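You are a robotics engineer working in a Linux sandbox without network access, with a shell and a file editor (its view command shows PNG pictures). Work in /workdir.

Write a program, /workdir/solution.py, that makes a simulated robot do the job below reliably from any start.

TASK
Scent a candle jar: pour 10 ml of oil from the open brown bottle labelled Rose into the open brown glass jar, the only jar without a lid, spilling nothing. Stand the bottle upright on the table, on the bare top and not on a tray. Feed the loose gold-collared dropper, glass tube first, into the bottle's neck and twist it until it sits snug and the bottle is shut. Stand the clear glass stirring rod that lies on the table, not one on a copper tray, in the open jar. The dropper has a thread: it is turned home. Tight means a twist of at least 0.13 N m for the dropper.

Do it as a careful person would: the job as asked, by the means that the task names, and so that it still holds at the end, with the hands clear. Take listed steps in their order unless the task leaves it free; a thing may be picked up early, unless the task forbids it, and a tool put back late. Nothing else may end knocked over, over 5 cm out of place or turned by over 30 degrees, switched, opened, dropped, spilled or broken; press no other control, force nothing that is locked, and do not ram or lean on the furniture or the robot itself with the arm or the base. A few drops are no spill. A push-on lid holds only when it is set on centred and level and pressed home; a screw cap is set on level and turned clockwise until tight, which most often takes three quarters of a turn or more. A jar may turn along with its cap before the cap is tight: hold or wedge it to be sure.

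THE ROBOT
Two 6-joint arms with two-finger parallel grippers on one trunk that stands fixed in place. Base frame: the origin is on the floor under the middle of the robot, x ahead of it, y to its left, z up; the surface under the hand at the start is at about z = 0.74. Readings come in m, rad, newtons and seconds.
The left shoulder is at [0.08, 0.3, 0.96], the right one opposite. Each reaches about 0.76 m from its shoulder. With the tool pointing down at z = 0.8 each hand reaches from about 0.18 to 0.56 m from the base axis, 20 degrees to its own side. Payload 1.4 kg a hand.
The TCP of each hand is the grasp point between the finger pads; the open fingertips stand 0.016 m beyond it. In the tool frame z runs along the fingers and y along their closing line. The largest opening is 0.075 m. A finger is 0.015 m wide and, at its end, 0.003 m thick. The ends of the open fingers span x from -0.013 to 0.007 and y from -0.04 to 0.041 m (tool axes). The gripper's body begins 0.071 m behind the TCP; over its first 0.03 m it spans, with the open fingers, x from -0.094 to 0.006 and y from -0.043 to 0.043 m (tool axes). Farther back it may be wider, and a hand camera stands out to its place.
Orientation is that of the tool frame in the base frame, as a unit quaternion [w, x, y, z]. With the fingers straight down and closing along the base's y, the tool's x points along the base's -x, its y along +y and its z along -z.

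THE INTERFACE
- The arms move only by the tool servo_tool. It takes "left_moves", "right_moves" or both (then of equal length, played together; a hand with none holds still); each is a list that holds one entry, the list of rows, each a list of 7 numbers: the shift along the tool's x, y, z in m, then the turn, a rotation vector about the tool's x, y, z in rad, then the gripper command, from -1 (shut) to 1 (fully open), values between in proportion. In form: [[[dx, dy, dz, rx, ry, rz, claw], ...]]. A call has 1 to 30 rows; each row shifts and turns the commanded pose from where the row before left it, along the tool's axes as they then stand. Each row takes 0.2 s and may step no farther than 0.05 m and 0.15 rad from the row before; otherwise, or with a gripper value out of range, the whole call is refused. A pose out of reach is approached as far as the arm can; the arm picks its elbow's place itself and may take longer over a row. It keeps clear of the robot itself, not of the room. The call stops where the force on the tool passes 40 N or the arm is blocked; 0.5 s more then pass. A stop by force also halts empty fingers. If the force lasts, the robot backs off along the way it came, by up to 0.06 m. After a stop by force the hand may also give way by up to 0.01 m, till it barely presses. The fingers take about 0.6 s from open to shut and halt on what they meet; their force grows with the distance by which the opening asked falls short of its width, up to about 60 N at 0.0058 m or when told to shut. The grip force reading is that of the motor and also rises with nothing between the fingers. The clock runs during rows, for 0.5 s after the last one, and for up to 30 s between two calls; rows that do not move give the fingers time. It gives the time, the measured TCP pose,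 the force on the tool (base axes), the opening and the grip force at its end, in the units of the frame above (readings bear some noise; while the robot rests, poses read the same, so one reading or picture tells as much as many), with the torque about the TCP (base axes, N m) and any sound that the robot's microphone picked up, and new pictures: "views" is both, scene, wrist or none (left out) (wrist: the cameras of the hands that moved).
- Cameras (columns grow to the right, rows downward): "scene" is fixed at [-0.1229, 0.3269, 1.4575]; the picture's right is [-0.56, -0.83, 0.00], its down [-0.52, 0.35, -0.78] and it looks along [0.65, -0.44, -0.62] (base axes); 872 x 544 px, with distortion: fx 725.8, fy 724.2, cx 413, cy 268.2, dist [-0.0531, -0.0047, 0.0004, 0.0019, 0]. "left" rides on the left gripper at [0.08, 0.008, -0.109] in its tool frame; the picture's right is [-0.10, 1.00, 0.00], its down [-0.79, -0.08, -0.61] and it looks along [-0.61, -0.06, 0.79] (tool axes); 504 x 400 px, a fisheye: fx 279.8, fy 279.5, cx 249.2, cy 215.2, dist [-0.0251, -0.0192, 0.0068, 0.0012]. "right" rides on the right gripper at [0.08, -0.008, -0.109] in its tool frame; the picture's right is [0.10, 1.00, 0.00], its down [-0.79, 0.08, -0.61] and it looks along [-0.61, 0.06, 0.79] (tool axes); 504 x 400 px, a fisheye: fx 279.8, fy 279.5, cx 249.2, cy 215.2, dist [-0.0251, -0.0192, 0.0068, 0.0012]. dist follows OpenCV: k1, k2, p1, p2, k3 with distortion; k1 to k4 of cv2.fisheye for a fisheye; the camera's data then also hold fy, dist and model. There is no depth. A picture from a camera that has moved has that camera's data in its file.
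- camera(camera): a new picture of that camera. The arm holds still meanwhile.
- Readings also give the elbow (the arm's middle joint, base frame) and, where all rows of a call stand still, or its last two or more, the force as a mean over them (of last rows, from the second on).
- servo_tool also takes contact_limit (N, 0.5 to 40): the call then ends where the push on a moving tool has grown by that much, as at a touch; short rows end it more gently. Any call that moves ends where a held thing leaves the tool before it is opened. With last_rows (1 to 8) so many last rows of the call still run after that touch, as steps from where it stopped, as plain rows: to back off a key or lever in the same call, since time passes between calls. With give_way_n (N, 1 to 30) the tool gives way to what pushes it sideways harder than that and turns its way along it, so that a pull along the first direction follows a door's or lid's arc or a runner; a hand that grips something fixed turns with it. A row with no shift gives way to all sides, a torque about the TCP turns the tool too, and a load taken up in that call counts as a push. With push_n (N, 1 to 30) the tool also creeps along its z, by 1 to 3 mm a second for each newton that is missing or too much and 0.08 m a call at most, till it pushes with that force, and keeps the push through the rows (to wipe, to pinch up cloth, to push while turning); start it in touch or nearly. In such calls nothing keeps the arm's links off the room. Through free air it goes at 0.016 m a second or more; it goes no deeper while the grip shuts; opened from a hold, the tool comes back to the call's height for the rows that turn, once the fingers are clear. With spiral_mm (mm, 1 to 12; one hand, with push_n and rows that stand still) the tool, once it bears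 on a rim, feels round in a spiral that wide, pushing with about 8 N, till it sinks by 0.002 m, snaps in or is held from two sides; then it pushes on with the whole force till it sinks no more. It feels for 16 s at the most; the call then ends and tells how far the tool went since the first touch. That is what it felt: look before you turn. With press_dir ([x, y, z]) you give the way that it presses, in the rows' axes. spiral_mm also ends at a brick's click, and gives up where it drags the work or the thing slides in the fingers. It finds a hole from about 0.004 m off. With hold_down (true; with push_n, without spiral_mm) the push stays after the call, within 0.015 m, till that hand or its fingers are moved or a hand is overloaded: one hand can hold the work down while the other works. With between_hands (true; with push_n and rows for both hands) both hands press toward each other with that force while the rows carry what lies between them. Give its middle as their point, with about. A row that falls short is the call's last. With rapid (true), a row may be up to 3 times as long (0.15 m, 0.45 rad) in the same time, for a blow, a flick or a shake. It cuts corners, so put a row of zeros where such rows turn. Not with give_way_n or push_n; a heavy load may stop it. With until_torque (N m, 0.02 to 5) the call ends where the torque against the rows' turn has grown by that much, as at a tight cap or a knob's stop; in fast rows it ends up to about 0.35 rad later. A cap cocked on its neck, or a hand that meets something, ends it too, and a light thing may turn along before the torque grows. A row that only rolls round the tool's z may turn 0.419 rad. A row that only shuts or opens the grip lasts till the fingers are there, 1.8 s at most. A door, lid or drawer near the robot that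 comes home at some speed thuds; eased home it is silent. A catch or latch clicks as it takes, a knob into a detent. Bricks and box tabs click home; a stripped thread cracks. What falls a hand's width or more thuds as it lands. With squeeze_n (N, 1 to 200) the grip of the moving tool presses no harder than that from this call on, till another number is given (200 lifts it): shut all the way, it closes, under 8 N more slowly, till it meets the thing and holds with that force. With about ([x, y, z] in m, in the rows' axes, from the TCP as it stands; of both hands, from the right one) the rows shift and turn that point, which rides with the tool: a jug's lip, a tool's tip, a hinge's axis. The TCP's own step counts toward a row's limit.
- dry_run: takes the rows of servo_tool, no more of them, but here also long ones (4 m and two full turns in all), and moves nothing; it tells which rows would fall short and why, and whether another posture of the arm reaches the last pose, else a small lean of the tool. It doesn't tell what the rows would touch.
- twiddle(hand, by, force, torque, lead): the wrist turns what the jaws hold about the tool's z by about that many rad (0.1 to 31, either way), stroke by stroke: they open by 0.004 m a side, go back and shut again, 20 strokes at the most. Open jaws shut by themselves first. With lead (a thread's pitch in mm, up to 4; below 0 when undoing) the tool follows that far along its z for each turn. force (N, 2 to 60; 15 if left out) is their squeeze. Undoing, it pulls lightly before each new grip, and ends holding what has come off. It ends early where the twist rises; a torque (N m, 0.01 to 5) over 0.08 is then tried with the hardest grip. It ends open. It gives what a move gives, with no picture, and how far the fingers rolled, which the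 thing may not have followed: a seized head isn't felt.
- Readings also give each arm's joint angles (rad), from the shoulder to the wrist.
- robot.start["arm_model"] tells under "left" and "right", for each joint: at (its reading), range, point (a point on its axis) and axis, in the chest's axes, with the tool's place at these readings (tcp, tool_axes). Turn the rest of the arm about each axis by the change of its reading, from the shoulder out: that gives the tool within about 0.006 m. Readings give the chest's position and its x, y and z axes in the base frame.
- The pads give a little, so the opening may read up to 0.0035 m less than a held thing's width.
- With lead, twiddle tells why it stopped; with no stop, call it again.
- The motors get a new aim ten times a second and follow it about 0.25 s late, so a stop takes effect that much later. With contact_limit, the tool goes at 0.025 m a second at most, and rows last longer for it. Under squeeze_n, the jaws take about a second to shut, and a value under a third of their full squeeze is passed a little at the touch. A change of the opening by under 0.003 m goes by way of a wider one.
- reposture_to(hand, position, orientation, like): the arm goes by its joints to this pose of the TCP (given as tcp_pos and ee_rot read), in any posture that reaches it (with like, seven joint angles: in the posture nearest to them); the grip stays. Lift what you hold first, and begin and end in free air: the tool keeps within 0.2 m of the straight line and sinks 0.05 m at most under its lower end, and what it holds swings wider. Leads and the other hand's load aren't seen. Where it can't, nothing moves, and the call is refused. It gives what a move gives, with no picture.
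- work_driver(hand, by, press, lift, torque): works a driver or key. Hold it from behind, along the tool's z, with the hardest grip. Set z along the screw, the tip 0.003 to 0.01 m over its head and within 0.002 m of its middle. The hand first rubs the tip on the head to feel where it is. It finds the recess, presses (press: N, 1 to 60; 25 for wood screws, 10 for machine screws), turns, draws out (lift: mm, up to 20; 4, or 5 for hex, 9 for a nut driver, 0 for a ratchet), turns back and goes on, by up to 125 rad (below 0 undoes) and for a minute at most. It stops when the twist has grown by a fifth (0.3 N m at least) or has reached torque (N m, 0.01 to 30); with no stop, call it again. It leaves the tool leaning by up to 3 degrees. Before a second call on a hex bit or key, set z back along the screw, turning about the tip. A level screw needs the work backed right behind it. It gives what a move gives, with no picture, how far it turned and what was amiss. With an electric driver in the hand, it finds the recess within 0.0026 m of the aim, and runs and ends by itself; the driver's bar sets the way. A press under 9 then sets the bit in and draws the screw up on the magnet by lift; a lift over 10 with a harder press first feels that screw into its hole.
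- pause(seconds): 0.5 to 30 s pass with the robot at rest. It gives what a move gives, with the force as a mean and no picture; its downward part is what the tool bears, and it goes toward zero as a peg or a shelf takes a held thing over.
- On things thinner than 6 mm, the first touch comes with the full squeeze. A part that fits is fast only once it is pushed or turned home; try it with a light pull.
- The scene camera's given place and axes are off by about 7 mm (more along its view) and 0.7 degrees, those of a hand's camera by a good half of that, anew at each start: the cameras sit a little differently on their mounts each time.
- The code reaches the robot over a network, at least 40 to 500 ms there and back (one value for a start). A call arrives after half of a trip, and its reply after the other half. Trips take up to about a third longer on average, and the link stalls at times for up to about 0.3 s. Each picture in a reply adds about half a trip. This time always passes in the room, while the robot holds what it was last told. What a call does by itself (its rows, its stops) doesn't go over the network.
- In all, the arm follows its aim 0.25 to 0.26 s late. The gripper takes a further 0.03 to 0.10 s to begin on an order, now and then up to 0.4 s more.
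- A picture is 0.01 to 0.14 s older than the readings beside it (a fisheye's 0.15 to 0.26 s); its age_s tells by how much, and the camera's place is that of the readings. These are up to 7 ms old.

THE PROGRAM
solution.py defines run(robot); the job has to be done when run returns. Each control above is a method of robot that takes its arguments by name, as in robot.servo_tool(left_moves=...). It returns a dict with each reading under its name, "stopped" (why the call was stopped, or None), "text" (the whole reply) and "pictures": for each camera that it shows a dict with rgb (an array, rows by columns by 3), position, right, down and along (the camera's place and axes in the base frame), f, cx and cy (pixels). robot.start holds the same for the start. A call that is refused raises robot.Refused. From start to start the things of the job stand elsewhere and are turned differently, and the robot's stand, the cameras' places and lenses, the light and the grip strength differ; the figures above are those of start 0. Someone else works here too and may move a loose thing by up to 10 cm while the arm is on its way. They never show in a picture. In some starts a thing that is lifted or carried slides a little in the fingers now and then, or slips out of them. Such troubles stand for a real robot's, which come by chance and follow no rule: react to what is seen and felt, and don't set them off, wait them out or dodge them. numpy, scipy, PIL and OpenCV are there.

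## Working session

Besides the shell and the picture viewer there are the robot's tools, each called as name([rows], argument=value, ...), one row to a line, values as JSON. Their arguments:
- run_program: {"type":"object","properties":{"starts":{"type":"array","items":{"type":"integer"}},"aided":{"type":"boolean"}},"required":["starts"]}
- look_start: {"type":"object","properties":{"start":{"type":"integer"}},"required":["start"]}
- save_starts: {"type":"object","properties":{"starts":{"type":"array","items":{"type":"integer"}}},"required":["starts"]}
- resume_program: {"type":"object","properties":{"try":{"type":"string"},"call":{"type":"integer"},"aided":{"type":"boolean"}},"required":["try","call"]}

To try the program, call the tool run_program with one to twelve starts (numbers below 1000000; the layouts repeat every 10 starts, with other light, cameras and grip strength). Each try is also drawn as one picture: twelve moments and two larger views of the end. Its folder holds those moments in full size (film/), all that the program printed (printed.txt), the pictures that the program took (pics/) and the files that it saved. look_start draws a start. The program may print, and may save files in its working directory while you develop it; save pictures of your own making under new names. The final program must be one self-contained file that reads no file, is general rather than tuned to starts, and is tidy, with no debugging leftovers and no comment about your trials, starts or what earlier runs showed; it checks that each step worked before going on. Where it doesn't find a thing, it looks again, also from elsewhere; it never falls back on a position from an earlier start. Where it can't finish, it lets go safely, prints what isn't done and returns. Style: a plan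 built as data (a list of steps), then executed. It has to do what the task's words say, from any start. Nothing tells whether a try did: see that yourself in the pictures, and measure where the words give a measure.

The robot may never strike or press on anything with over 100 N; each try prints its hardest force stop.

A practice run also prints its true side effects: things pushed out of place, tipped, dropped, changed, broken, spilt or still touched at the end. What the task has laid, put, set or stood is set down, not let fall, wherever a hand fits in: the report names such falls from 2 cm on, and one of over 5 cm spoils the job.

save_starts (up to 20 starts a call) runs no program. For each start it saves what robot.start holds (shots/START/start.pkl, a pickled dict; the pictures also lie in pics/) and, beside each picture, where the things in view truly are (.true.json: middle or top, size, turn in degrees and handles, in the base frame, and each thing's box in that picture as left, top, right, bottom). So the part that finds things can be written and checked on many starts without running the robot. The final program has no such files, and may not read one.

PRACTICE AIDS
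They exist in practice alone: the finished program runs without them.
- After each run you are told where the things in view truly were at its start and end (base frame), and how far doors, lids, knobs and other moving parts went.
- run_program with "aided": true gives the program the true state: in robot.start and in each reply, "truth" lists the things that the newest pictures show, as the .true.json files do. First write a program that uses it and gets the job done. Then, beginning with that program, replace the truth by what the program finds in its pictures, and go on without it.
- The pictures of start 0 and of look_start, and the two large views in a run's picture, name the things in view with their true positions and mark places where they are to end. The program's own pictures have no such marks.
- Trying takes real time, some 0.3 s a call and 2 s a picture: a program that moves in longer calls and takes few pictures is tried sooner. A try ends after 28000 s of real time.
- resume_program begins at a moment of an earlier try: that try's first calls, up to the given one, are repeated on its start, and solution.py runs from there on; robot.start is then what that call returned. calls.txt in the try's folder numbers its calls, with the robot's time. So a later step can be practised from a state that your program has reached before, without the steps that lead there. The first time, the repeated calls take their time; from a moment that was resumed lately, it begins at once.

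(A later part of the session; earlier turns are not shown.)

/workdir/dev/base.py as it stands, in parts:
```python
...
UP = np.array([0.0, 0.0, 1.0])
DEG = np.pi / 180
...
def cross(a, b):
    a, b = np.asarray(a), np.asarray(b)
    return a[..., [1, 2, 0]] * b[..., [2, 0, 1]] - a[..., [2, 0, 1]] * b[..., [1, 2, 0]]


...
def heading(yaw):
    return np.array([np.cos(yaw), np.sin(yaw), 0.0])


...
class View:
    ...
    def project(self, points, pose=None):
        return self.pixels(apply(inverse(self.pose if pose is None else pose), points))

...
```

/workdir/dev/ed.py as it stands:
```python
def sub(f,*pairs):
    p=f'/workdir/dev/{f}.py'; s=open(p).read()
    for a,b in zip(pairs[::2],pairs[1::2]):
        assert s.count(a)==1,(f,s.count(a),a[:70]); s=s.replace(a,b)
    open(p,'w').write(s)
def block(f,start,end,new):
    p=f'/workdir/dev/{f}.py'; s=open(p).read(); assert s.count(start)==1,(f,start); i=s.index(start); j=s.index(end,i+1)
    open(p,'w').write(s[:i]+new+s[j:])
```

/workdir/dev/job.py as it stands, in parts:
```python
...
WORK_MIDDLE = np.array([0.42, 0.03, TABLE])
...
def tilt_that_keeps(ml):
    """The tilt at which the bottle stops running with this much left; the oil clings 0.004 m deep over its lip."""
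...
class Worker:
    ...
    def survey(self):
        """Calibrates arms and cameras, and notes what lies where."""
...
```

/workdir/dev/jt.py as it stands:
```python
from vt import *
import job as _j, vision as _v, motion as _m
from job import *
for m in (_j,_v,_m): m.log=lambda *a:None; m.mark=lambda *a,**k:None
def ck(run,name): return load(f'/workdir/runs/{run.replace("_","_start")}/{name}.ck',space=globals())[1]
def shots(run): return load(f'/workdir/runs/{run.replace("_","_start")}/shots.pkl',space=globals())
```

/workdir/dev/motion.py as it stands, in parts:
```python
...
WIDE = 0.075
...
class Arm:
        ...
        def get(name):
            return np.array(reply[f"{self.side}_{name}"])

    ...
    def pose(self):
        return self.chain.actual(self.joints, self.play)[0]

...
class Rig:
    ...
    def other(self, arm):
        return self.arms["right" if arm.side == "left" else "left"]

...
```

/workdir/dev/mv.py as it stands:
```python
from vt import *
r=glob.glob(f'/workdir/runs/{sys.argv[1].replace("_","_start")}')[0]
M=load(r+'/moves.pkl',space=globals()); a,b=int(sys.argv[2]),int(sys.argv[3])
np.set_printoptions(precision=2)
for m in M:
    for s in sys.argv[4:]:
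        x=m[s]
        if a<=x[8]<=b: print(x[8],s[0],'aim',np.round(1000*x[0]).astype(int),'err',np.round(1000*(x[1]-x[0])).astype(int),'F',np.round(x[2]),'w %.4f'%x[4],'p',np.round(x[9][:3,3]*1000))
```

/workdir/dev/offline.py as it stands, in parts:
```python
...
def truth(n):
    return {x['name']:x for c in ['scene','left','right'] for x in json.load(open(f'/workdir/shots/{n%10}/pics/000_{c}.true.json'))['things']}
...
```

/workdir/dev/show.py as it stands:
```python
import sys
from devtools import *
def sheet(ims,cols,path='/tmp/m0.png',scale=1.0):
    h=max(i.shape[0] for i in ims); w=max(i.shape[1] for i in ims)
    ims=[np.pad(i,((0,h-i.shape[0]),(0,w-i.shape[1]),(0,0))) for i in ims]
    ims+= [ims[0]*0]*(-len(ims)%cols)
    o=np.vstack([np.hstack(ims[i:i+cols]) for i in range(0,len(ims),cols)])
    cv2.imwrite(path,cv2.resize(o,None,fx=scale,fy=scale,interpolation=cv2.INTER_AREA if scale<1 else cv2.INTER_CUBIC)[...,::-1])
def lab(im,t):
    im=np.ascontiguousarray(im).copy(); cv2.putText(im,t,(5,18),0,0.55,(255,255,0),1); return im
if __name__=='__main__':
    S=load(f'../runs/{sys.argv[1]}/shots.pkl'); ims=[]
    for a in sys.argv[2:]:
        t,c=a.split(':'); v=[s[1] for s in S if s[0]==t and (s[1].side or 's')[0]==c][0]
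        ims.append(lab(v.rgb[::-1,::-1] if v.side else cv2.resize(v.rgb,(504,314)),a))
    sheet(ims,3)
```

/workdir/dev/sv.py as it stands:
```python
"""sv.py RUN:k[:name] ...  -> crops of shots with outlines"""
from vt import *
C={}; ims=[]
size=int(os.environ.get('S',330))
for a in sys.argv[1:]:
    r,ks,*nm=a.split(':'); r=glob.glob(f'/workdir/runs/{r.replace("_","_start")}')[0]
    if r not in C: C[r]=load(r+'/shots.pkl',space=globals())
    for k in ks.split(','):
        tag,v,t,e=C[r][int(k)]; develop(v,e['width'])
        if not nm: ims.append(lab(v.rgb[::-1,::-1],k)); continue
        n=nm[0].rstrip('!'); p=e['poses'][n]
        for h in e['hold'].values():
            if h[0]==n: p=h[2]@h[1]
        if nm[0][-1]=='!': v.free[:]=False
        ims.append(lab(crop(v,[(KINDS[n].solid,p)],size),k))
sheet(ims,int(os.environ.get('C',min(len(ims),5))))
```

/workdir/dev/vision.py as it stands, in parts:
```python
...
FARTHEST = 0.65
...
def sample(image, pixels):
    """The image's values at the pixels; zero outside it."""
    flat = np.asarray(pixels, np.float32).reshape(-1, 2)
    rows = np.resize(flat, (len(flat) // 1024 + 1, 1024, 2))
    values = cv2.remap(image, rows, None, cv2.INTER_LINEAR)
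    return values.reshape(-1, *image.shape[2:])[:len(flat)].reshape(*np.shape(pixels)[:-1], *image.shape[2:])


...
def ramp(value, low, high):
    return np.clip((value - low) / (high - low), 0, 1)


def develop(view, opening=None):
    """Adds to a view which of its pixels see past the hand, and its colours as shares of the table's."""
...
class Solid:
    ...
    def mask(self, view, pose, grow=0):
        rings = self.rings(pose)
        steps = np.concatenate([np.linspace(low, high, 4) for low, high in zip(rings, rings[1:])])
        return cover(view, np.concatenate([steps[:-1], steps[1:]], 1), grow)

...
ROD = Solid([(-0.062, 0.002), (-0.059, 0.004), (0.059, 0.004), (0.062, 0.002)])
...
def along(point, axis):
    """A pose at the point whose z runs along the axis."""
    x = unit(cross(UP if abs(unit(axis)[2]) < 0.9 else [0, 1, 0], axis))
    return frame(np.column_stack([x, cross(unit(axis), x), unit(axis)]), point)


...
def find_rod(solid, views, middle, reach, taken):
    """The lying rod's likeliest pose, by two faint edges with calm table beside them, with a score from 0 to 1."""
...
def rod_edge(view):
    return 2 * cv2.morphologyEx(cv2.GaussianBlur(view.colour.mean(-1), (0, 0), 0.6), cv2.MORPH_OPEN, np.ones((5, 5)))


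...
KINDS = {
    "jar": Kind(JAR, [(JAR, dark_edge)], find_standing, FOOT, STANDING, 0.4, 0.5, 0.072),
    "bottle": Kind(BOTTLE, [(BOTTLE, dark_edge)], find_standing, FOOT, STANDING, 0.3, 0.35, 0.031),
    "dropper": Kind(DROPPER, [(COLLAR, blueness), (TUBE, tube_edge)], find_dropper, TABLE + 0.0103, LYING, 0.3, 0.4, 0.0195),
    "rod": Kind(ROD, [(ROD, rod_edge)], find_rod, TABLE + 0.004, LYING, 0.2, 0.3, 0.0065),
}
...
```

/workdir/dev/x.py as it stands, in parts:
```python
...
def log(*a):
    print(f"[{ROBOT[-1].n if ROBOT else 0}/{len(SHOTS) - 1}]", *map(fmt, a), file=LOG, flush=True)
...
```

```bash
cd /workdir/dev; head -12 ../runs/044_start21/log.txt | cut -c1-200; python3 mv.py 044_21 294 305 right | cut -c1-140; echo; sed -n '/CHECKPOINT leave_bottle/,$p' ../runs/044_start18/log.txt | cut -c1-200;  python3 mv.py 044_18 272 380 right | cut -c1-140 | awk '{print}' | head -40
```

```text
[47/-1]   guess jar [0.545 0.2   0.741] 0.6185
[47/-1]   guess jar [0.555 0.2   0.741] 0.5233
[47/-1] locate jar [[-0.     0.001  1.   ] [ 0.547  0.2    0.742]] 0.7287
[47/-1]   guess bottle [0.465 0.19  0.741] 0.5634
[47/-1]   guess bottle [0.47  0.2   0.741] 0.512
[47/-1] locate bottle [[0.    0.    1.   ] [0.465 0.196 0.742]] 0.6684
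[47/-1]   guess dropper [0.331 0.164 0.75 ] 0.8479
[47/-1] locate dropper [[-1.    -0.021  0.013] [ 0.329  0.163  0.751]] 0.879
[47/-1]   guess rod [0.575 0.073 0.744] 0.5114
[47/-1] locate rod [[ 1.    -0.01   0.014] [ 0.586  0.078  0.738]] 0.6554
[47/-1] CHECKPOINT survey
[53/1]   guess jar [0.54  0.201 0.741] 0.7179
295 r aim [  724   317  2804 -1188  1492  -105] err [  6   3 -28  43   4 -11] F [ 1.  2. -3.] w 0.0459 p [335. -35. 840.]
296 r aim [  724   317  2804 -1188  1492  -105] err [  6   3 -28  43   4 -11] F [ 1.  2. -2.] w 0.0459 p [335. -35. 840.]
297 r aim [ 494  863 1112  528 1218 -512] err [ 13  18 -59  37  14   5] F [-2. -1.  1.] w 0.0747 p [550.  21. 884.]
298 r aim [ 494  863 1112  528 1218 -512] err [ 13  19 -61  40  13   3] F [-1. -0.  1.] w 0.0747 p [550.  21. 884.]
300 r aim [ 720  943  598 1134 1801  322] err [   4   92 -188   93    4   -8] F [4. 2. 3.] w 0.0747 p [489.  53. 951.]
301 r aim [ 724 1035  410 1227 1805  314] err [  0 -19  39 -23   0   0] F [3. 2. 1.] w 0.0747 p [489.  53. 950.]
302 r aim [ 724 1035  410 1227 1805  314] err [  0 -18  49 -24   0  -1] F [-5. -6. -3.] w 0.0747 p [488.  52. 947.]
303 r aim [-462   10 1998  959 1566  -25] err [-1  9 -6  4  4  2] F [ 5. -1.  2.] w 0.0747 p [ 306. -418.  929.]
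304 r aim [-462   10 1998  959 1566  -25] err [ 0  9 -5  3  4  2] F [ 3. -1.  1.] w 0.0747 p [ 306. -418.  929.]
305 r aim [-462   10 1998  959 1566  -25] err [-1  8 -4  3  4  2] F [ 2. -0.  1.] w 0.0747 p [ 306. -418.  929.]

[265/29] CHECKPOINT leave_bottle
[265/29] choose reach the jar with the rod 0.85 (0.6156 0)
[265/29] choose reach the jar with the rod 0.85 (-0.486 0)
[273/31]   guess rod [ 0.313 -0.087  0.744] 0.5555
[273/31] locate rod [[ 0.152  0.988 -0.011] [ 0.318 -0.087  0.746]] 0.8418
[273/31] choose grasp the rod 1 (right 1 0.2094)
[276/32] confirm rod [-0.398  0.169  0.126] 0.8466
[280/33] confirm rod [0.5 1.5 0.4] 0.6883
[281/33] picked rod 0.0069 [45.4  0.1 20.3] [-0.239 -0.955  0.071]
[282/33] choose reach the jar with the rod 0.85 (0.6156 0)
[284/33]    stopped stopped in row 8 (right hand): the held thing left the tool; the commanded pose is now the measured one
[285/33] TROUBLE the rod has slipped out of the fingers
[293/35]   guess jar [0.541 0.049 0.741] 0.724
[293/35]   guess jar [0.551 0.044 0.741] 0.6371
[293/35] locate jar [[-0.    -0.     1.   ] [ 0.545  0.045  0.742]] 0.8621
[294/35] choose reach the jar with the rod 0.85 (0.6188 0)
[294/35] choose reach the jar with the rod 0.85 (-0.4839 0)
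[300/37]   guess rod [0.367 0.065 0.744] 0.4647
[300/37] locate rod [[-0.726  0.687  0.003] [ 0.375  0.064  0.745]] 0.72
[306/39]   guess rod [0.374 0.059 0.744] 0.5425
[306/39] locate rod [[-0.728  0.686 -0.003] [ 0.379  0.062  0.744]] 0.608
[306/39] choose grasp the rod 0.9878 (right -1 0.2094)
[309/40] confirm rod [-0.862 -0.404  0.251] 0.7816
[316/41] confirm rod [ 0.828 -0.472  0.224] 0.5912
[317/41] TROUBLE the fingers have missed the rod
[328/43]   guess jar [0.545 0.05  0.741] 0.7279
[328/43]   guess jar [0.555 0.045 0.741] 0.6713
[328/43] locate jar [[-0.    -0.     1.   ] [ 0.549  0.048  0.742]] 0.8403
[329/43] choose reach the jar with the rod 0.85 (0.6182 0)
[329/43] choose reach the jar with the rod 0.85 (-0.4767 0)
[335/45]   guess rod [0.356 0.061 0.744] 0.6032
[335/45] locate rod [[-0.556  0.831 -0.033] [ 0.364  0.057  0.745]] 0.7314
[335/45] choose grasp the rod 1 (right -1 0.2094)
[338/46] confirm rod [ 1.9 -1.2  0.2] 0.8125
[343/47] confirm rod [-1.097  1.135  0.243] 0.66
[344/47] picked rod 0.0069 [47.3 -0.5 21.1] [ 0.182 -0.649 -0.587]
[345/47] choose reach the jar with the rod 0.85 (0.6182 0)
[351/49] confirm jar [ 0.097  0.308 -0.456] 0.8662
[351/49] regard rod 0.6224 [-5.4  0.8 -2.3] [ 0.021 -1.051 -0.093]
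[353/49] rod [-0.676 -0.991  0.934]
[357/49] rod [0.026 0.467 0.49 ]
[362/49] rod [-0.9 -0.6 -3.8]
[367/49] rod [1.8 0.1 2.6]
[377/51]   guess jar [0.549 0.048 0.741] 0.7329
[377/51]   guess jar [0.539 0.053 0.741] 0.6787
[377/51] locate jar [[-0.001 -0.     1.   ] [ 0.551  0.048  0.742]] 0.852
[377/51] rod_in_jar 0.04111 {'name': 'glass stirring rod', 'centre': [0.569, 0.058, 0.807], 'size': [0.124, 0.008, 0.008], 'yaw': -144.0, 'tilt': 73, 'foot_top_z': [0.747, 0.868]}
[377/51] CHECKPOINT stand_rod
[378/51] CHECKPOINT clear_hands
272 r aim [ 719  126 2003  741 1692  365] err [ -9  -1  16 -10  -7 -19] F [ 2.  1. -0.] w 0.0748 p [299. -98. 895.]
274 r aim [ 888  868 1331 1128 1690 -522] err [ -8 -18  28 -18   0  -2] F [-3. -5.  0.] w 0.0328 p [327. -41. 808.]
275 r aim [ 888  868 1331 1128 1690 -522] err [ -8 -18  27 -18   0  -2] F [-2. -4.  0.] w 0.0328 p [327. -41. 808.]
277 r aim [ 891  960 1374  992 1690 -523] err [ -5 -17  13 -11   0   0] F [ 1. -0.  1.] w 0.0328 p [329. -37. 761.]
278 r aim [ 897  975 1364 1000 1691 -523] err [ -6 -21  22 -19   0  -4] F [-1. -2.  1.] w 0.0328 p [326. -37. 757.]
279 r aim [ 897  975 1364 1000 1691 -523] err [ -5 -22  22 -19   0  -4] F [-1. -2.  1.] w 0.0328 p [326. -37. 757.]
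281 r aim [ 897  975 1364 1000 1691 -523] err [ -4 -19  20 -15   1  -5] F [-2. -4.  1.] w 0.0069 p [325. -37. 757.]
282 r aim [ 890  901 1354 1071 1690 -524] err [ -2  10  27 -22  -1  -6] F [ 0.  0. -2.] w 0.0069 p [322. -41. 777.]
283 r aim [ 889  781 1194 1351 1691 -525] err [ -3   9  27 -18   1  -6] F [-1.  0. -2.] w 0.0069 p [323. -40. 868.]
284 r aim [ 618  506 1921 -695 1588    5] err [ 242  223 -839 2006   96 -494] F [-4. -4. -2.] w 0.0000 p [356. -12. 916.]
285 r aim [ 860  729 1082 1311 1684 -489] err [ 0  0 -1  1 -2  0] F [1. 0. 1.] w 0.0000 p [356. -11. 916.]
286 r aim [ 860  729 1082 1311 1684 -489] err [ 0 -1  0  0 -2  0] F [0. 0. 1.] w 0.0000 p [356. -11. 916.]
287 r aim [-463   10 1999  957 1566  -26] err [ 3 11 -9  8  4 -7] F [ 1. -0.  0.] w 0.0000 p [ 300. -418.  928.]
288 r aim [-463   10 1999  957 1566  -26] err [ 2 10 -8  7  4 -8] F [ 3. -2. -0.] w 0.0000 p [ 300. -418.  928.]
289 r aim [-463   10 1999  957 1566  -26] err [ 3 10 -8  7  4 -7] F [ 3. -1.  1.] w 0.0000 p [ 300. -418.  928.]
291 r aim [-463   10 1999  957 1566  -26] err [ 2  8 -6  5  4 -6] F [ 3. -0. -0.] w 0.0000 p [ 300. -418.  928.]
292 r aim [-463   10 1999  957 1566  -26] err [ 2  8 -6  5  4 -6] F [ 2. -0.  0.] w 0.0000 p [ 300. -418.  928.]
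294 r aim [-463   10 1999  957 1566  -26] err [ 1  7 -5  5  4 -7] F [ 2. -0.  1.] w 0.0000 p [ 300. -418.  928.]
295 r aim [ 634  184 1957  663 1402 -472] err [-9 -5  1 11  1  3] F [-4. -3. -1.] w 0.0750 p [335. -91. 897.]
296 r aim [ 634  184 1957  663 1402 -472] err [-7 -7  4  7  2  4] F [-4. -1.  0.] w 0.0750 p [334. -90. 897.]
298 r aim [ 758  172 1972  643 1733  381] err [ -6   5   1  -3 -10 -12] F [ 2. -0.  0.] w 0.0750 p [319. -69. 894.]
299 r aim [ 758  172 1972  643 1733  381] err [ -6   4   2  -2 -10 -12] F [2. 2. 0.] w 0.0750 p [319. -69. 894.]
301 r aim [ 944  642 1291  953 1874  835] err [ -4 -10   6  -3  -6 -10] F [-4. -6. -2.] w 0.0750 p [344.  60. 899.]
302 r aim [ 944  642 1291  953 1874  835] err [ -4 -10   5  -3  -6 -10] F [-2. -4. -1.] w 0.0750 p [344.  60. 899.]
304 r aim [ 848  537 1470  750 1547  -88] err [  3  17 -11   6   5  10] F [3. 4. 0.] w 0.0750 p [355.  40. 891.]
305 r aim [ 848  537 1470  750 1547  -88] err [  2  18 -10   6   5   9] F [2. 4. 0.] w 0.0750 p [355.  40. 891.]
307 r aim [ 588 1085  913 1195 1382 1339] err [ 1 -7  0  2  7 -5] F [-10.  -5.  -0.] w 0.0325 p [416.  27. 810.]
308 r aim [ 588 1085  913 1195 1382 1339] err [ 1 -8  2 -1  6 -5] F [-7. -3. -0.] w 0.0325 p [416.  27. 809.]
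310 r aim [ 589 1153  986 1054 1381 1341] err [  1 -12 -15  19   5  -7] F [-8. -3.  3.] w 0.0323 p [417.  28. 766.]
311 r aim [ 586 1163  998 1039 1377 1347] err [ -2 -22 -15  22 -21 -11] F [4. 2. 4.] w 0.0323 p [415.  30. 765.]
312 r aim [ 588 1173 1001 1033 1397 1351] err [ -2 -36  -8  20 -39  -9] F [-3. -3.  6.] w 0.0323 p [415.  30. 764.]
313 r aim [ 589 1184  996 1034 1417 1351] err [ -1 -44 -11  26 -53  -8] F [2. 1. 6.] w 0.0323 p [416.  29. 765.]
314 r aim [ 590 1193  997 1030 1421 1350] err [ -3 -47 -21  38 -59  -7] F [-6. -4.  8.] w 0.0323 p [415.  29. 764.]
315 r aim [ 590 1193  997 1030 1421 1350] err [ -3 -46 -22  38 -59  -8] F [-4. -4.  9.] w 0.0323 p [415.  29. 764.]
317 r aim [ 590 1193  997 1030 1421 1350] err [ -4 -52 -10  10 -50  -6] F [-2. -2.  8.] w 0.0000 p [419.  30. 762.]
318 r aim [ 590 1193  997 1030 1421 1350] err [ -4 -51 -12  11 -50  -6] F [-3. -2.  8.] w 0.0000 p [419.  30. 763.]
319 r aim [ 590 1193  997 1030 1421 1350] err [ -3 -41 -28   7 -52  -7] F [-3. -2.  8.] w 0.0061 p [422.  32. 762.]
320 r aim [ 590 1193  997 1030 1421 1350] err [ -4 -45 -19  12 -51  -6] F [-2. -0.  7.] w 0.0258 p [420.  31. 762.]
321 r aim [ 573 1128  920 1173 1423 1333] err [  2  18  15  -8 -11   2] F [-1.  1. -2.] w 0.0260 p [414.  13. 771.]
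322 r aim [-463   10 1999  957 1566  -26] err [-2  4  2 -2 -7  2] F [ 4. -1.  1.] w 0.0260 p [ 300. -417.  927.]
```

```bash
cd /workdir/dev; cat offline.py | head -40; cat > a26.py <<'E'
from jt import *
J=ck(sys.argv[1],'survey')
views=[develop(v,WIDE) for v in J.rig.survey.views if v.side=='right'][-5:]
P=np.dstack([*(np.mgrid[0.70:0.2:-0.001,0.3:-0.3:-0.001]),np.full((500,600),0.744)])
ims=[lab(cv2.remap(v.rgb*v.free[...,None].astype(np.uint8),v.project(P).astype(np.float32),None,cv2.INTER_LINEAR),str(i)) for i,v in enumerate(views)]
s=shots(sys.argv[1]); v=s[int(sys.argv[2])][1]
ims.append(cv2.remap(v.rgb,v.project(P).astype(np.float32),None,cv2.INTER_LINEAR))
sheet(ims,3)
E
python3 a26.py 044_21 36
```

```text
from show import *
from calib import *
import glob,json,os,types
def pics(run):
    for f in sorted(glob.glob(f'/workdir/runs/{run}/pics/*.json')):
        p=json.load(open(f)); p['rgb']=cv2.imread(f[:-4]+'png')[...,::-1].copy(); k,c=os.path.basename(f)[:-5].split('_'); yield int(k),c,p
def truth(n):
    return {x['name']:x for c in ['scene','left','right'] for x in json.load(open(f'/workdir/shots/{n%10}/pics/000_{c}.true.json'))['things']}
if __name__=='__main__':
  for run in sys.argv[1:]:
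    n=int(run.split('start')[1]); st=pickle.load(open(f'/workdir/shots/{n}/start.pkl','rb'))
    rig=Rig(types.SimpleNamespace(start=st)); S=rig.survey
    for k,c,p in sorted(pics(run),key=lambda t:(t[0],t[1]!='scene')):
        v=rig.view(p,c)
        if v.side:
            a=rig.arms[c]; v.play=np.clip(a.joints-v.joints,-Chain.BACKLASH,Chain.BACKLASH); a.aim=a.joints=v.joints; S.place(v)
        S.add(v)
    t={}
    for p in S.pairs:
        k=''.join(sorted((S.views[i].side or 's')[0] for i in p[:2])); t[k]=t.get(k,0)+1
    np.set_printoptions(precision=2)
    print(run,t,S.tied('left'),S.tied('right'),'prior',np.array([np.sum(((c.errors-c.USUAL)/c.SPREAD)**2) for c in S.chains.values()]),end=' ')
    for a in rig.arms.values():
        o=rig.other(a); o.joints=o.chain.rest
        q=a.chain.solve(frame(tool_rot(a.sign*-60*DEG,44*DEG),[0.54,-0.13*a.sign,0.92]),a.chain.rest)
        print(a.side,'margin %.2f'%a.chain.margin(q),'clear %.3f'%(rig.clearance(a,q) if q is not None else 9),end=' ')
    print()
    dump(S.views,f'/tmp/{run}.views')
```

View /tmp/m0.png

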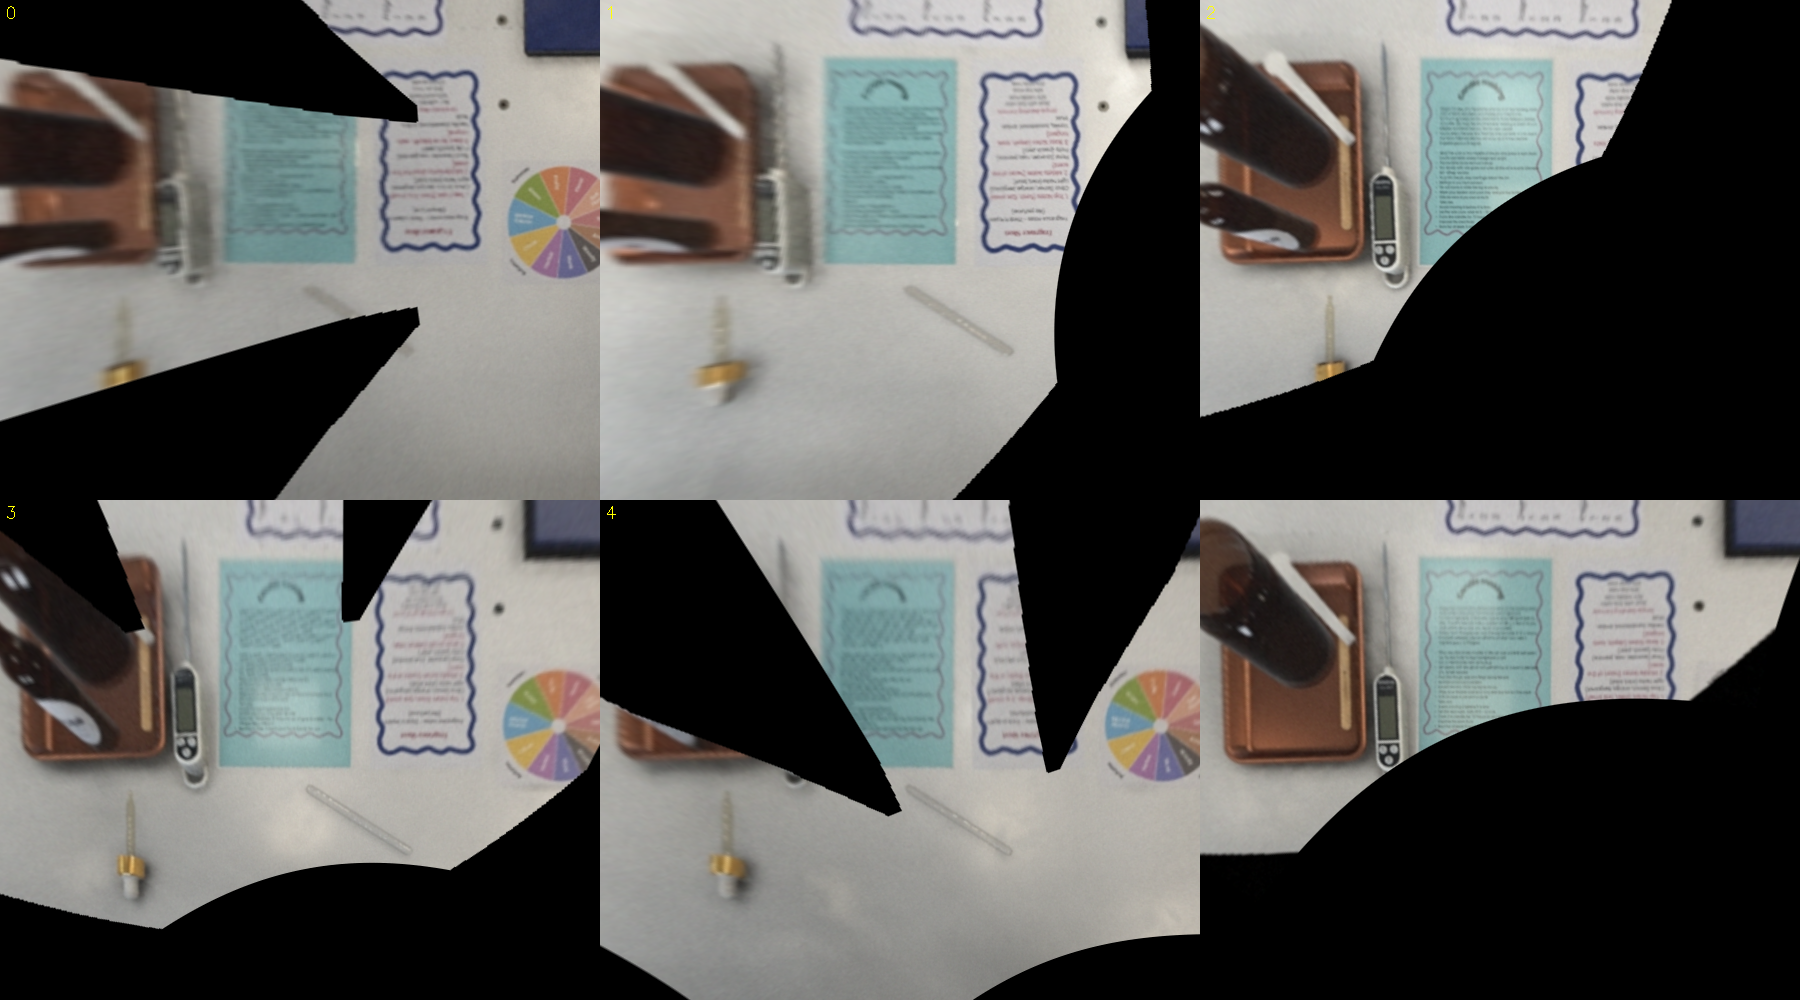

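```bash
cd /workdir/dev; ls ../runs/*/survey.ck | wc -l; ls -d ../runs/*/survey.ck | sed 's/.*runs.//; s/.survey.ck//' | tr '\n' ' '; nproc; cp vision.py vision_v5.py; python3 - <<'E'
from ed import *
block('vision','def find_rod(','def rod_edge(','''def find_rod(solid, views, middle, reach, taken):
    """The lying rod's likeliest poses, by two faint edges with the same calm ground on both sides, with scores from 0 to 1."""
    size = int(2000 * reach)
    points = np.dstack([*((np.indices((size, size))[::-1] - size / 2) / 1000), np.zeros((size, size))]) + middle
    maps, weights = np.zeros((size, size, 5), np.float32), np.zeros((size, size, 1), np.float32)
    for view in views:
        colour = cv2.GaussianBlur(view.colour, (0, 0), 0.6) + 0.05
        free = np.logical_and.reduce([view.free] + [~other.mask(view, pose, 3) for other, pose in taken])
        flat = sample(np.dstack([np.log(colour.mean(-1)), free, np.log(colour.min(-1))]).astype(np.float32), view.project(points))
        distance = np.linalg.norm(points - view.pose[:3, 3], axis=-1)
        weight = (cv2.erode(flat[..., 1], np.ones((7, 7))) * ramp(distance, 0.42, 0.22) * (points[..., 0] < FARTHEST))[..., None]
        light = cv2.GaussianBlur(flat[..., 0], (0, 0), 1)
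        slope = np.dstack(np.gradient(light)[::-1])
        ground = cv2.morphologyEx(cv2.morphologyEx(light, cv2.MORPH_OPEN, np.ones((6, 6))), cv2.MORPH_CLOSE, np.ones((17, 17)))
        harsh = np.maximum(ramp(ground - light, 0.17, 0.3), ramp(light, -0.5, -0.8))
        edges = slope / np.maximum(np.linalg.norm(slope, axis=-1, keepdims=True), 0.012)
        maps += weight * np.dstack([edges, harsh, *np.gradient(flat[..., 2])[::-1]])
        weights += weight
    maps, found = maps / np.maximum(weights, 0.3), []
    harsh = cv2.dilate(maps[..., 2], np.ones((7, 7)))
    harsh -= 0.15 * ramp(weights[..., 0], 0.3, 0)
    busy = cv2.blur(ramp(np.linalg.norm(maps[..., :2], axis=-1), 0.5, 1), (7, 7))
    for degrees in np.arange(0, 180, 1.5):
        warp, way = cv2.getRotationMatrix2D((size / 2, size / 2), degrees, 1), heading(degrees * DEG)
        over = cross(UP, way)[:2].astype(np.float32)
        layers = np.dstack([maps[..., :2] @ over, maps[..., 3:] @ over, harsh, busy])
        rise, change, dark, stir = cv2.split(cv2.blur(cv2.warpAffine(layers, warp, (size, size)), (119, 1)))
        score = np.minimum(np.roll(rise, -4, 0), -np.roll(rise, 4, 0)) - dark - 0.4 * (np.roll(stir, 13, 0) + np.roll(stir, -13, 0))
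        score -= 0.5 * ramp(abs(25 * cv2.blur(change, (1, 25))), 0.08, 0.25)
        _, top, _, cell = cv2.minMaxLoc(score)
        offset = (cv2.invertAffineTransform(warp) @ [*cell, 1] - size / 2) / 1000
        found.append((along(np.r_[offset, 0] + middle, way), top))
    yield max(found, key=lambda guess: guess[1])
    yield from sorted(found, key=lambda guess: -guess[1])  # DEV


''')
E
cat > a27.py <<'E'
from jt import *
import vision_v5
from multiprocessing import Pool
def one(r):
    try: J=ck(r.replace('_start','_'),'survey')
    except Exception as e: return r+' '+repr(e)
    views=[develop(v,WIDE) for v in J.rig.survey.views if v.side=='right'][-5:]
    t=np.array(truth(int(r.split('start')[1]))['glass stirring rod']['centre'])
    taken=[(KINDS[o].solid,J.poses[o]) for o in ('jar','bottle','dropper') if o in J.poses]
    mid=np.r_[WORK_MIDDLE[:2],0.744]
    g=list(find_rod(ROD,views,mid,0.3,taken)); o=next(vision_v5.find_rod(ROD,views,mid,0.3,taken))
    tr=[x for x in g if np.linalg.norm(x[0][:3,3]-t)<0.05]; fa=[x for x in g if np.linalg.norm(x[0][:3,3]-t)>0.08]
    return '%s old %.2f %s new true %.2f false %.2f %s'%(r,o[1],'ok ' if np.linalg.norm(o[0][:3,3]-t)<0.05 else 'BAD',tr[0][1] if tr else 0,fa[0][1],np.round(fa[0][0][:2,3],2))
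R={}
for f in sorted(glob.glob('/workdir/runs/*/survey.ck')): r=f.split('/')[-2]; R[r.split('start')[1]]=r
with Pool(4) as p: print('\n'.join(p.map(one,list(R.values()))))
E
OMP_NUM_THREADS=1 python3 a27.py
```

```text
41
011_start3 013_start3 018_start0 018_start2 018_start5 019_start0 019_start2 022_start0 022_start1 022_start2 022_start3 022_start4 022_start5 022_start6 022_start7 022_start8 022_start9 023_start1 023_start2 023_start4 023_start6 024_start10 024_start11 024_start12 024_start13 024_start14 024_start15 024_start16 024_start17 024_start18 024_start19 044_start11 044_start15 044_start18 044_start19 044_start2 044_start20 044_start21 044_start22 044_start23 044_start24 2
022_start3 old 0.38 ok  new true 0.38 false 0.22 [ 0.57 -0.12]
022_start0 old 0.51 ok  new true 0.51 false 0.24 [ 0.56 -0.07]
044_start2 old 0.46 ok  new true 0.46 false 0.27 [0.66 0.12]
022_start5 old 0.39 ok  new true 0.39 false 0.33 [ 0.5 -0.1]
023_start1 old 0.48 ok  new true 0.48 false 0.32 [0.64 0.11]
023_start4 old 0.44 ok  new true 0.44 false 0.27 [ 0.32 -0.25]
023_start6 old 0.47 ok  new true 0.47 false 0.30 [ 0.52 -0.09]
022_start7 old 0.43 ok  new true 0.43 false 0.22 [ 0.51 -0.09]
022_start8 old 0.32 ok  new true 0.31 false 0.25 [ 0.5  -0.14]
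022_start9 old 0.52 ok  new true 0.52 false 0.29 [0.66 0.01]
024_start10 old 0.50 ok  new true 0.50 false 0.27 [0.66 0.01]
044_start11 old 0.51 ok  new true 0.51 false 0.27 [0.5  0.01]
024_start12 old 0.43 ok  new true 0.43 false 0.27 [0.68 0.08]
024_start13 old 0.44 ok  new true 0.44 false 0.19 [0.51 0.32]
024_start14 old 0.46 ok  new true 0.46 false 0.29 [ 0.32 -0.25]
044_start15 old 0.40 ok  new true 0.40 false 0.27 [ 0.51 -0.26]
024_start16 old 0.49 ok  new true 0.49 false 0.34 [ 0.64 -0.08]
024_start17 old 0.43 ok  new true 0.43 false 0.18 [0.22 0.18]
044_start18 old 0.48 ok  new true 0.48 false 0.21 [ 0.5  -0.13]
044_start19 old 0.46 ok  new true 0.46 false 0.27 [ 0.51 -0.08]
044_start20 old 0.49 ok  new true 0.49 false 0.28 [ 0.5  -0.08]
044_start21 old 0.51 BAD new true 0.48 false 0.30 [0.51 0.01]
044_start22 old 0.70 ok  new true 0.70 false 0.25 [0.68 0.08]
044_start23 old 0.38 ok  new true 0.38 false 0.21 [0.52 0.32]
044_start24 old 0.51 ok  new true 0.51 false 0.30 [ 0.54 -0.09]
```

```bash
cd /workdir/dev; python3 - <<'E'
from ed import *
sub('vision','np.zeros((size, size, 5), np.float32)','np.zeros((size, size, 6), np.float32)',
'np.dstack([edges, harsh, *np.gradient(flat[..., 2])[::-1]])','np.dstack([edges, harsh, light - flat[..., 2], *np.gradient(flat[..., 2])[::-1]])',
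'maps[..., 3:] @ over, harsh, busy])','maps[..., 4:] @ over, harsh, busy, unlikely])',
'rise, change, dark, stir = ','rise, change, dark, stir, doubt = ',
'''    for degrees in np.arange(0, 180, 1.5):''','''    unlikely = (0.15 * ramp(maps[..., 3], 0.08, 0.2) + 0.4 * ramp(points[..., 0], FARTHEST - 0.1, FARTHEST)).astype(np.float32)
    for degrees in np.arange(0, 180, 1.5):''',
'''        _, top, _, cell = cv2.minMaxLoc(score)
''','''        _, rank, _, cell = cv2.minMaxLoc(score - doubt)
''','''        found.append((along(np.r_[offset, 0] + middle, way), top))
    yield max(found, key=lambda guess: guess[1])
    yield from sorted(found, key=lambda guess: -guess[1])  # DEV''','''        found.append((rank, along(np.r_[offset, 0] + middle, way), float(score[cell[::-1]])))
    yield max(found, key=lambda guess: guess[0])[1:]
    if globals().get("ALL"): yield from [(g[1], g[0]) for g in sorted(found, key=lambda guess: -guess[0])]  # DEV''')
E
sed -i 's/^import vision_v5/import vision_v5, vision; vision.ALL=1/; s/0.3,taken)); o=/0.3,taken))[1:]; o=/' a27.py; OMP_NUM_THREADS=1 python3 a27.py; python3 mv.py 044_20 276 286 right left | cut -c1-140; grep -A8 "CHECKPOINT seat" ../runs/044_start20/log.txt | cut -c1-300
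```

```text
022_start3 old 0.38 ok  new true 0.38 false 0.20 [0.52 0.31]
022_start0 old 0.51 ok  new true 0.51 false 0.20 [0.27 0.06]
044_start2 old 0.46 ok  new true 0.46 false 0.24 [0.4  0.05]
022_start5 old 0.39 ok  new true 0.39 false 0.15 [0.27 0.31]
023_start1 old 0.48 ok  new true 0.48 false 0.21 [0.5  0.01]
023_start4 old 0.44 ok  new true 0.44 false 0.27 [ 0.32 -0.25]
023_start6 old 0.47 ok  new true 0.47 false 0.18 [ 0.52 -0.09]
022_start7 old 0.43 ok  new true 0.43 false 0.16 [ 0.18 -0.11]
022_start8 old 0.32 ok  new true 0.31 false 0.20 [0.46 0.32]
022_start9 old 0.52 ok  new true 0.52 false 0.22 [ 0.5  -0.27]
024_start10 old 0.50 ok  new true 0.50 false 0.18 [0.26 0.24]
044_start11 old 0.51 ok  new true 0.51 false 0.21 [0.5  0.02]
024_start12 old 0.43 ok  new true 0.43 false 0.22 [0.41 0.04]
024_start13 old 0.44 ok  new true 0.44 false 0.19 [0.51 0.32]
024_start14 old 0.46 ok  new true 0.46 false 0.29 [ 0.32 -0.25]
044_start15 old 0.40 ok  new true 0.40 false 0.26 [ 0.51 -0.26]
024_start16 old 0.49 ok  new true 0.49 false 0.22 [ 0.54 -0.26]
024_start17 old 0.43 ok  new true 0.43 false 0.18 [0.22 0.18]
044_start18 old 0.48 ok  new true 0.48 false 0.19 [0.46 0.32]
044_start19 old 0.46 ok  new true 0.46 false 0.18 [0.22 0.21]
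044_start20 old 0.49 ok  new true 0.49 false 0.17 [0.36 0.04]
044_start21 old 0.51 BAD new true 0.48 false 0.23 [0.51 0.01]
044_start22 old 0.70 ok  new true 0.70 false 0.19 [0.41 0.05]
044_start23 old 0.38 ok  new true 0.38 false 0.21 [0.52 0.32]
044_start24 old 0.51 ok  new true 0.51 false 0.29 [ 0.31 -0.25]
276 r aim [ 824 1046 1290 -186  656 -506] err [ 14  -5 -12 -13  14  19] F [1. 2. 0.] w 0.0354 p [374. 237. 831.]
276 l aim [-194  862 1734  951  931  904] err [ -5  13 -10  13  18  -2] F [-0.  1.  1.] w 0.0321 p [372. 240. 787.]
277 r aim [ 820 1048 1293 -181  650 -509] err [ 13  -6  -7 -16   8  19] F [-1. -2.  2.] w 0.0354 p [374. 234. 828.]
277 l aim [-194  862 1734  951  931  904] err [ -5  13 -10  13  18  -2] F [ 1. -0.  0.] w 0.0321 p [372. 240. 787.]
278 r aim [ 820 1048 1293 -181  650 -509] err [ 12  -6  -8 -15  12  14] F [-3. -2.  2.] w 0.0205 p [375. 234. 828.]
278 l aim [-194  862 1734  951  931  904] err [-5 13 -8 12 18 -2] F [-0.  0.  0.] w 0.0321 p [372. 240. 787.]
279 r aim [ 884  956 1511 -474  926 -289] err [ -4  12 -20   6 -36  -3] F [ 5.  2. -0.] w 0.0202 p [373. 236. 827.]
279 l aim [-194  862 1734  951  931  904] err [ -6  13  -8  11  18 -15] F [0. 1. 1.] w 0.0321 p [372. 240. 787.]
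280 r aim [ 949  905 1639 -616 1217 -149] err [  2  12 -25   8 -20  -4] F [ 3.  1. -0.] w 0.0198 p [371. 239. 827.]
280 l aim [-194  862 1734  951  931  904] err [ -6  12  -8  11  18 -14] F [0. 2. 2.] w 0.0321 p [372. 240. 787.]
281 r aim [1024  885 1687 -664 1523  -32] err [  3  16 -27   4 -28 -26] F [3. 1. 2.] w 0.0196 p [369. 241. 827.]
281 l aim [-194  862 1734  951  931  904] err [ -8  12  -8  12  19 -30] F [0. 2. 0.] w 0.0321 p [371. 241. 787.]
282 r aim [1024  885 1687 -664 1523  -32] err [ -1  15 -25   0 -39 -31] F [-0.  0.  0.] w 0.0264 p [368. 242. 827.]
282 l aim [-194  862 1734  951  931  904] err [-7 13 -8 11 17 -9] F [-1.  2.  0.] w 0.0321 p [372. 240. 787.]
283 r aim [1023  900 1662 -665 1484  -63] err [0 0 0 0 0 0] F [-0. -1.  1.] w 0.0264 p [368. 242. 827.]
283 l aim [-194  862 1734  951  931  904] err [-7 13 -8 11 17 -9] F [-0.  1.  0.] w 0.0321 p [372. 240. 787.]
284 r aim [1013  733 1922 -756 1475  -66] err [ 4 13  0  7  5  3] F [ 3.  6. -4.] w 0.0264 p [344. 199. 835.]
284 l aim [-194  862 1734  951  931  904] err [-6 13 -8 12 18 -8] F [-0.  1.  0.] w 0.0321 p [372. 240. 787.]
285 r aim [1013  733 1922 -756 1475  -66] err [ 4 14  0  7  5  3] F [ 2.  4. -2.] w 0.0264 p [344. 199. 835.]
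285 l aim [-194  862 1734  951  931  904] err [-6 14 -9 10 19 -2] F [ 1.  2. -0.] w 0.0392 p [372. 240. 787.]
286 r aim [1013  733 1922 -756 1475  -66] err [ 4 14  2  3  7  4] F [ 2.  4. -2.] w 0.0264 p [344. 198. 835.]
286 l aim [-194  862 1734  951  931  904] err [ -5  14 -10  10  19  -1] F [-1.  0.  1.] w 0.0581 p [372. 240. 787.]
[223/30] CHECKPOINT seat
[281/30] twists [0.07  0.085 0.08  0.055 0.105 0.07  0.09  0.06  0.09  0.085 0.075 0.105 0.09  0.08  0.055 0.065 0.08  0.04  0.065 0.065 0.04  0.08  0.09  0.16  0.23  0.28  0.235 0.53 ] 403.2
[281/30] CHECKPOINT twist
[282/30]    note ["right hand out of reach, approached as far as the arm can: row 1 (row 1: the arm can't take that pose from this posture; short by 0.0 m and 0.052 rad)"]
[282/30]    refused reposture_to it found no way there; nothing moved
[282/30] TROUBLE a move has ended early (the arm fell short)
[295/32]   guess jar [0.533 0.11  0.741] 0.9264
[295/32]   guess jar [0.543 0.105 0.741] 0.8863
[295/32] locate jar [[-0.    -0.     1.   ] [ 0.544  0.102  0.743]] 0.8096
--
[305/33] CHECKPOINT seat
[310/33] twists [0.41] 417.6
[310/33] CHECKPOINT twist
[318/34] confirm bottle [ 0.4  1.9 -0.7] 0.6587
[318/34] collar 0.0815 [ 0.    -0.04  -0.617] TRUE [ 0.  0. 82.] 0 136 B 0 -93
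[318/34] CHECKPOINT leave_bottle
[318/34] choose reach the jar with the rod 0.85 (0.6927 0)
[318/34] choose reach the jar with the rod 0.85 (-0.3882 0)
[325/36]   guess rod [ 0.311 -0.088  0.744] 0.7302
```

```bash
cd /workdir/dev; cat > a28.py <<'E'
from jt import *
import re
print([ (v,round(tilt_that_keeps(v)/DEG,1)) for v in range(22,9,-1)])
for r in sorted(sum([glob.glob(f'/workdir/runs/{a}_start*') for a in sys.argv[1:]],[])):
    L=[l.split() for l in open(r+'/log.txt')]; out=[]; left=None; t=None
    for l in L:
        if l[1]=='poured':
            now=float(l[4])-float(l[2])
            if t: out.append('%.1f>%.1f(%+.1f,%s)'%(t-tilt_that_keeps(left)/DEG,left-now,dry-(t-16),tr if tr=='None' else '%+.0f'%(float(tr)-dry)))
            left=now; t=None
        if l[1]=='tilt': t=float(l[3])
        if l[1]=='dry': dry=float(l[4]); tr=l[5]
    print(r[-10:],*out)
E
python3 a28.py 044; sed -n '/CHECKPOINT survey/,/CHECKPOINT pour/p' ../runs/044_start15/log.txt | grep -v guess | cut -c1-150
```

```text
[(22, 87.1), (21, 87.6), (20, 88.2), (19, 88.7), (18, 89.2), (17, 89.8), (16, 90.4), (15, 91.0), (14, 91.5), (13, 92.1), (12, 92.7), (11, 93.3), (10, 93.9)]
44_start11 3.3>2.6(-1.9,-0) 5.4>4.2(-1.2,-0) 4.5>2.5(-0.5,-0) 3.3>1.2(-0.7,-0)
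44_start15 2.9>-0.2(-0.7,-3) 7.1>3.0(-0.5,-4) 8.1>1.2(+0.2,-4) 9.6>5.7(-1.0,-4)
44_start18 3.3>3.7(-2.4,+1) 4.2>3.0(-1.1,+0) 4.1>3.0(-1.6,+1)
44_start19 3.3>2.6(-1.6,+1) 5.3>3.7(-1.2,+0) 4.9>2.3(-1.1,-1) 4.3>1.7(-1.6,-0)
044_start2 3.4>2.6(-1.0,+0) 5.4>4.2(-0.9,-0) 4.5>1.4(-1.5,-0) 4.5>1.6(-0.6,-1)
44_start20 3.3>2.6(-2.0,+0) 5.3>3.9(-1.5,+0) 4.7>2.6(-1.3,+0) 3.5>1.2(-1.5,+0)
44_start21 3.3>2.4(-1.3,+0) 5.6>4.1(-1.0,-0) 4.9>2.9(-1.5,+0) 3.5>1.4(-1.3,-0)
44_start22 3.3>2.9(-1.1,+0) 5.1>3.9(-1.1,-0) 4.3>2.6(-1.8,+0) 3.0>1.1(-0.9,-0)
44_start23 3.3>2.4(-1.5,-0) 5.5>4.1(-1.1,-0) 4.8>2.5(-0.9,-0) 3.9>1.4(-0.9,+0)
44_start24 3.3>2.6(-1.7,-0) 5.3>3.9(-1.7,+0) 4.7>2.4(-1.7,-0) 3.8>1.3(-1.5,+0)
[47/-1] CHECKPOINT survey
[53/1] locate jar [[0.    0.    1.   ] [0.541 0.086 0.741]] 0.7018
[53/1] locate bottle [[-0.    -0.     1.   ] [ 0.461  0.11   0.742]] 0.6676
[53/1] choose grasp the bottle 1 -1.047
[56/2] confirm bottle [ 0.4 -1.7  0.2] 0.9113
[60/3] confirm bottle [-0.409  0.139  0.336] 0.9179
[61/3] picked bottle 0.0314 [32.1  0.1 29.6] [ 3.2 -0.1  2.4]
[64/4] regard bottle 0.99 [15.6  0.9 13.7] [ 0.973 -0.85  -1.332]
[64/4] CHECKPOINT take_bottle
[64/4] choose tip the bottle over the jar 0.4702 (-1.292 -0.5236)
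[69/5] regard bottle 0.8844 [ 3.8  1.1 -3.8] [-1.4 -0.5  1.8]
[69/5] level 37.2 0.04332
[69/5] confirm jar [ 0.3 -1.8 -0.3] 0.85
[69/5] poured 0 of 21.36
[72/6] regard bottle 0.8389 [ 0.236 -0.037 -0.709] [-0.76   0.075  1.081]
[72/6] dry 0.01178 0.3939 74.33 73
[73/6] TROUBLE the oil would not fall clear into the jar
[81/8] locate jar [[-0.     0.     1.   ] [ 0.542  0.086  0.744]] 0.7196
[82/8] CHECKPOINT take_bottle
[82/8] choose tip the bottle over the jar 0.5138 (-1.29 -0.5236)
[88/9] regard bottle 0.9193 [ 4.6 -1.1  9. ] [ 2.4  0.8 -3.3]
[88/9] level 35 0.04131
[88/9] confirm jar [-1.191  0.059 -0.793] 0.7931
[88/9] poured 1.316 of 21.36
[91/10] regard bottle 0.7914 [ 0.415 -0.181  0.162] [-0.572  0.112  0.7  ]
[91/10] dry 0.01123 0.6281 74.43 71
[92/10] tilt 0 91.09
[97/11] regard bottle 0.8712 [-0.459  0.009 -0.063] [ 0.527  0.076 -0.655]
[97/11] level 35.4 0.03931
[97/11] confirm jar [ 0.285 -0.912 -0.51 ] 0.872
[97/11] poured 1.077 of 21.36
[100/12] regard bottle 0.865 [0.546 0.344 0.242] [-0.674 -0.349  0.832]
[100/12] dry 0.01113 0.7297 78.55 75
[101/12] tilt 0 95.09
[108/13] regard bottle 0.8712 [-0.562 -0.477 -0.187] [ 0.665  0.425 -0.833]
[108/13] level 30.4 0.04261
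[108/13] confirm jar [-0.239 -0.594 -0.53 ] 0.9008
[108/13] poured 4.068 of 21.36
[111/14] regard bottle 0.882 [ 0.501  0.374 -0.153] [-0.992 -0.442  1.241]
[111/14] dry 0.01134 0.7868 81.95 78
[112/14] tilt 0 97.8
[119/15] regard bottle 0.8957 [-2.1 -0.1  2.7] [ 2.   0.3 -2.5]
[119/15] level 28.4 0.03413
[119/15] confirm jar [ 0.226 -0.292 -0.236] 0.8772
[119/15] poured 5.265 of 21.36
[122/16] regard bottle 0.7669 [ 0.444 -0.021 -0.588] [-0.257  0.083  0.287]
[122/16] dry 0.01066 0.7459 82.94 79
[123/16] tilt 0 99.97
[129/17] regard bottle 0.7164 [-3.5  0.3 14.3] [ 4.1 -0.9 -4.2]
[129/17] level 18.8 0.04704
[129/17] confirm jar [ 0.078 -0.586 -0.195] 0.928
[129/17] poured 11.01 of 21.36
[129/17] CHECKPOINT pour
```

```bash
cd /workdir/dev; S=380 python3 sv.py 044_15:4,5,9,13,17:bottle 044_15:10,16:bottle 044_19:5,6,11:bottle
```

```text
(no output)
```

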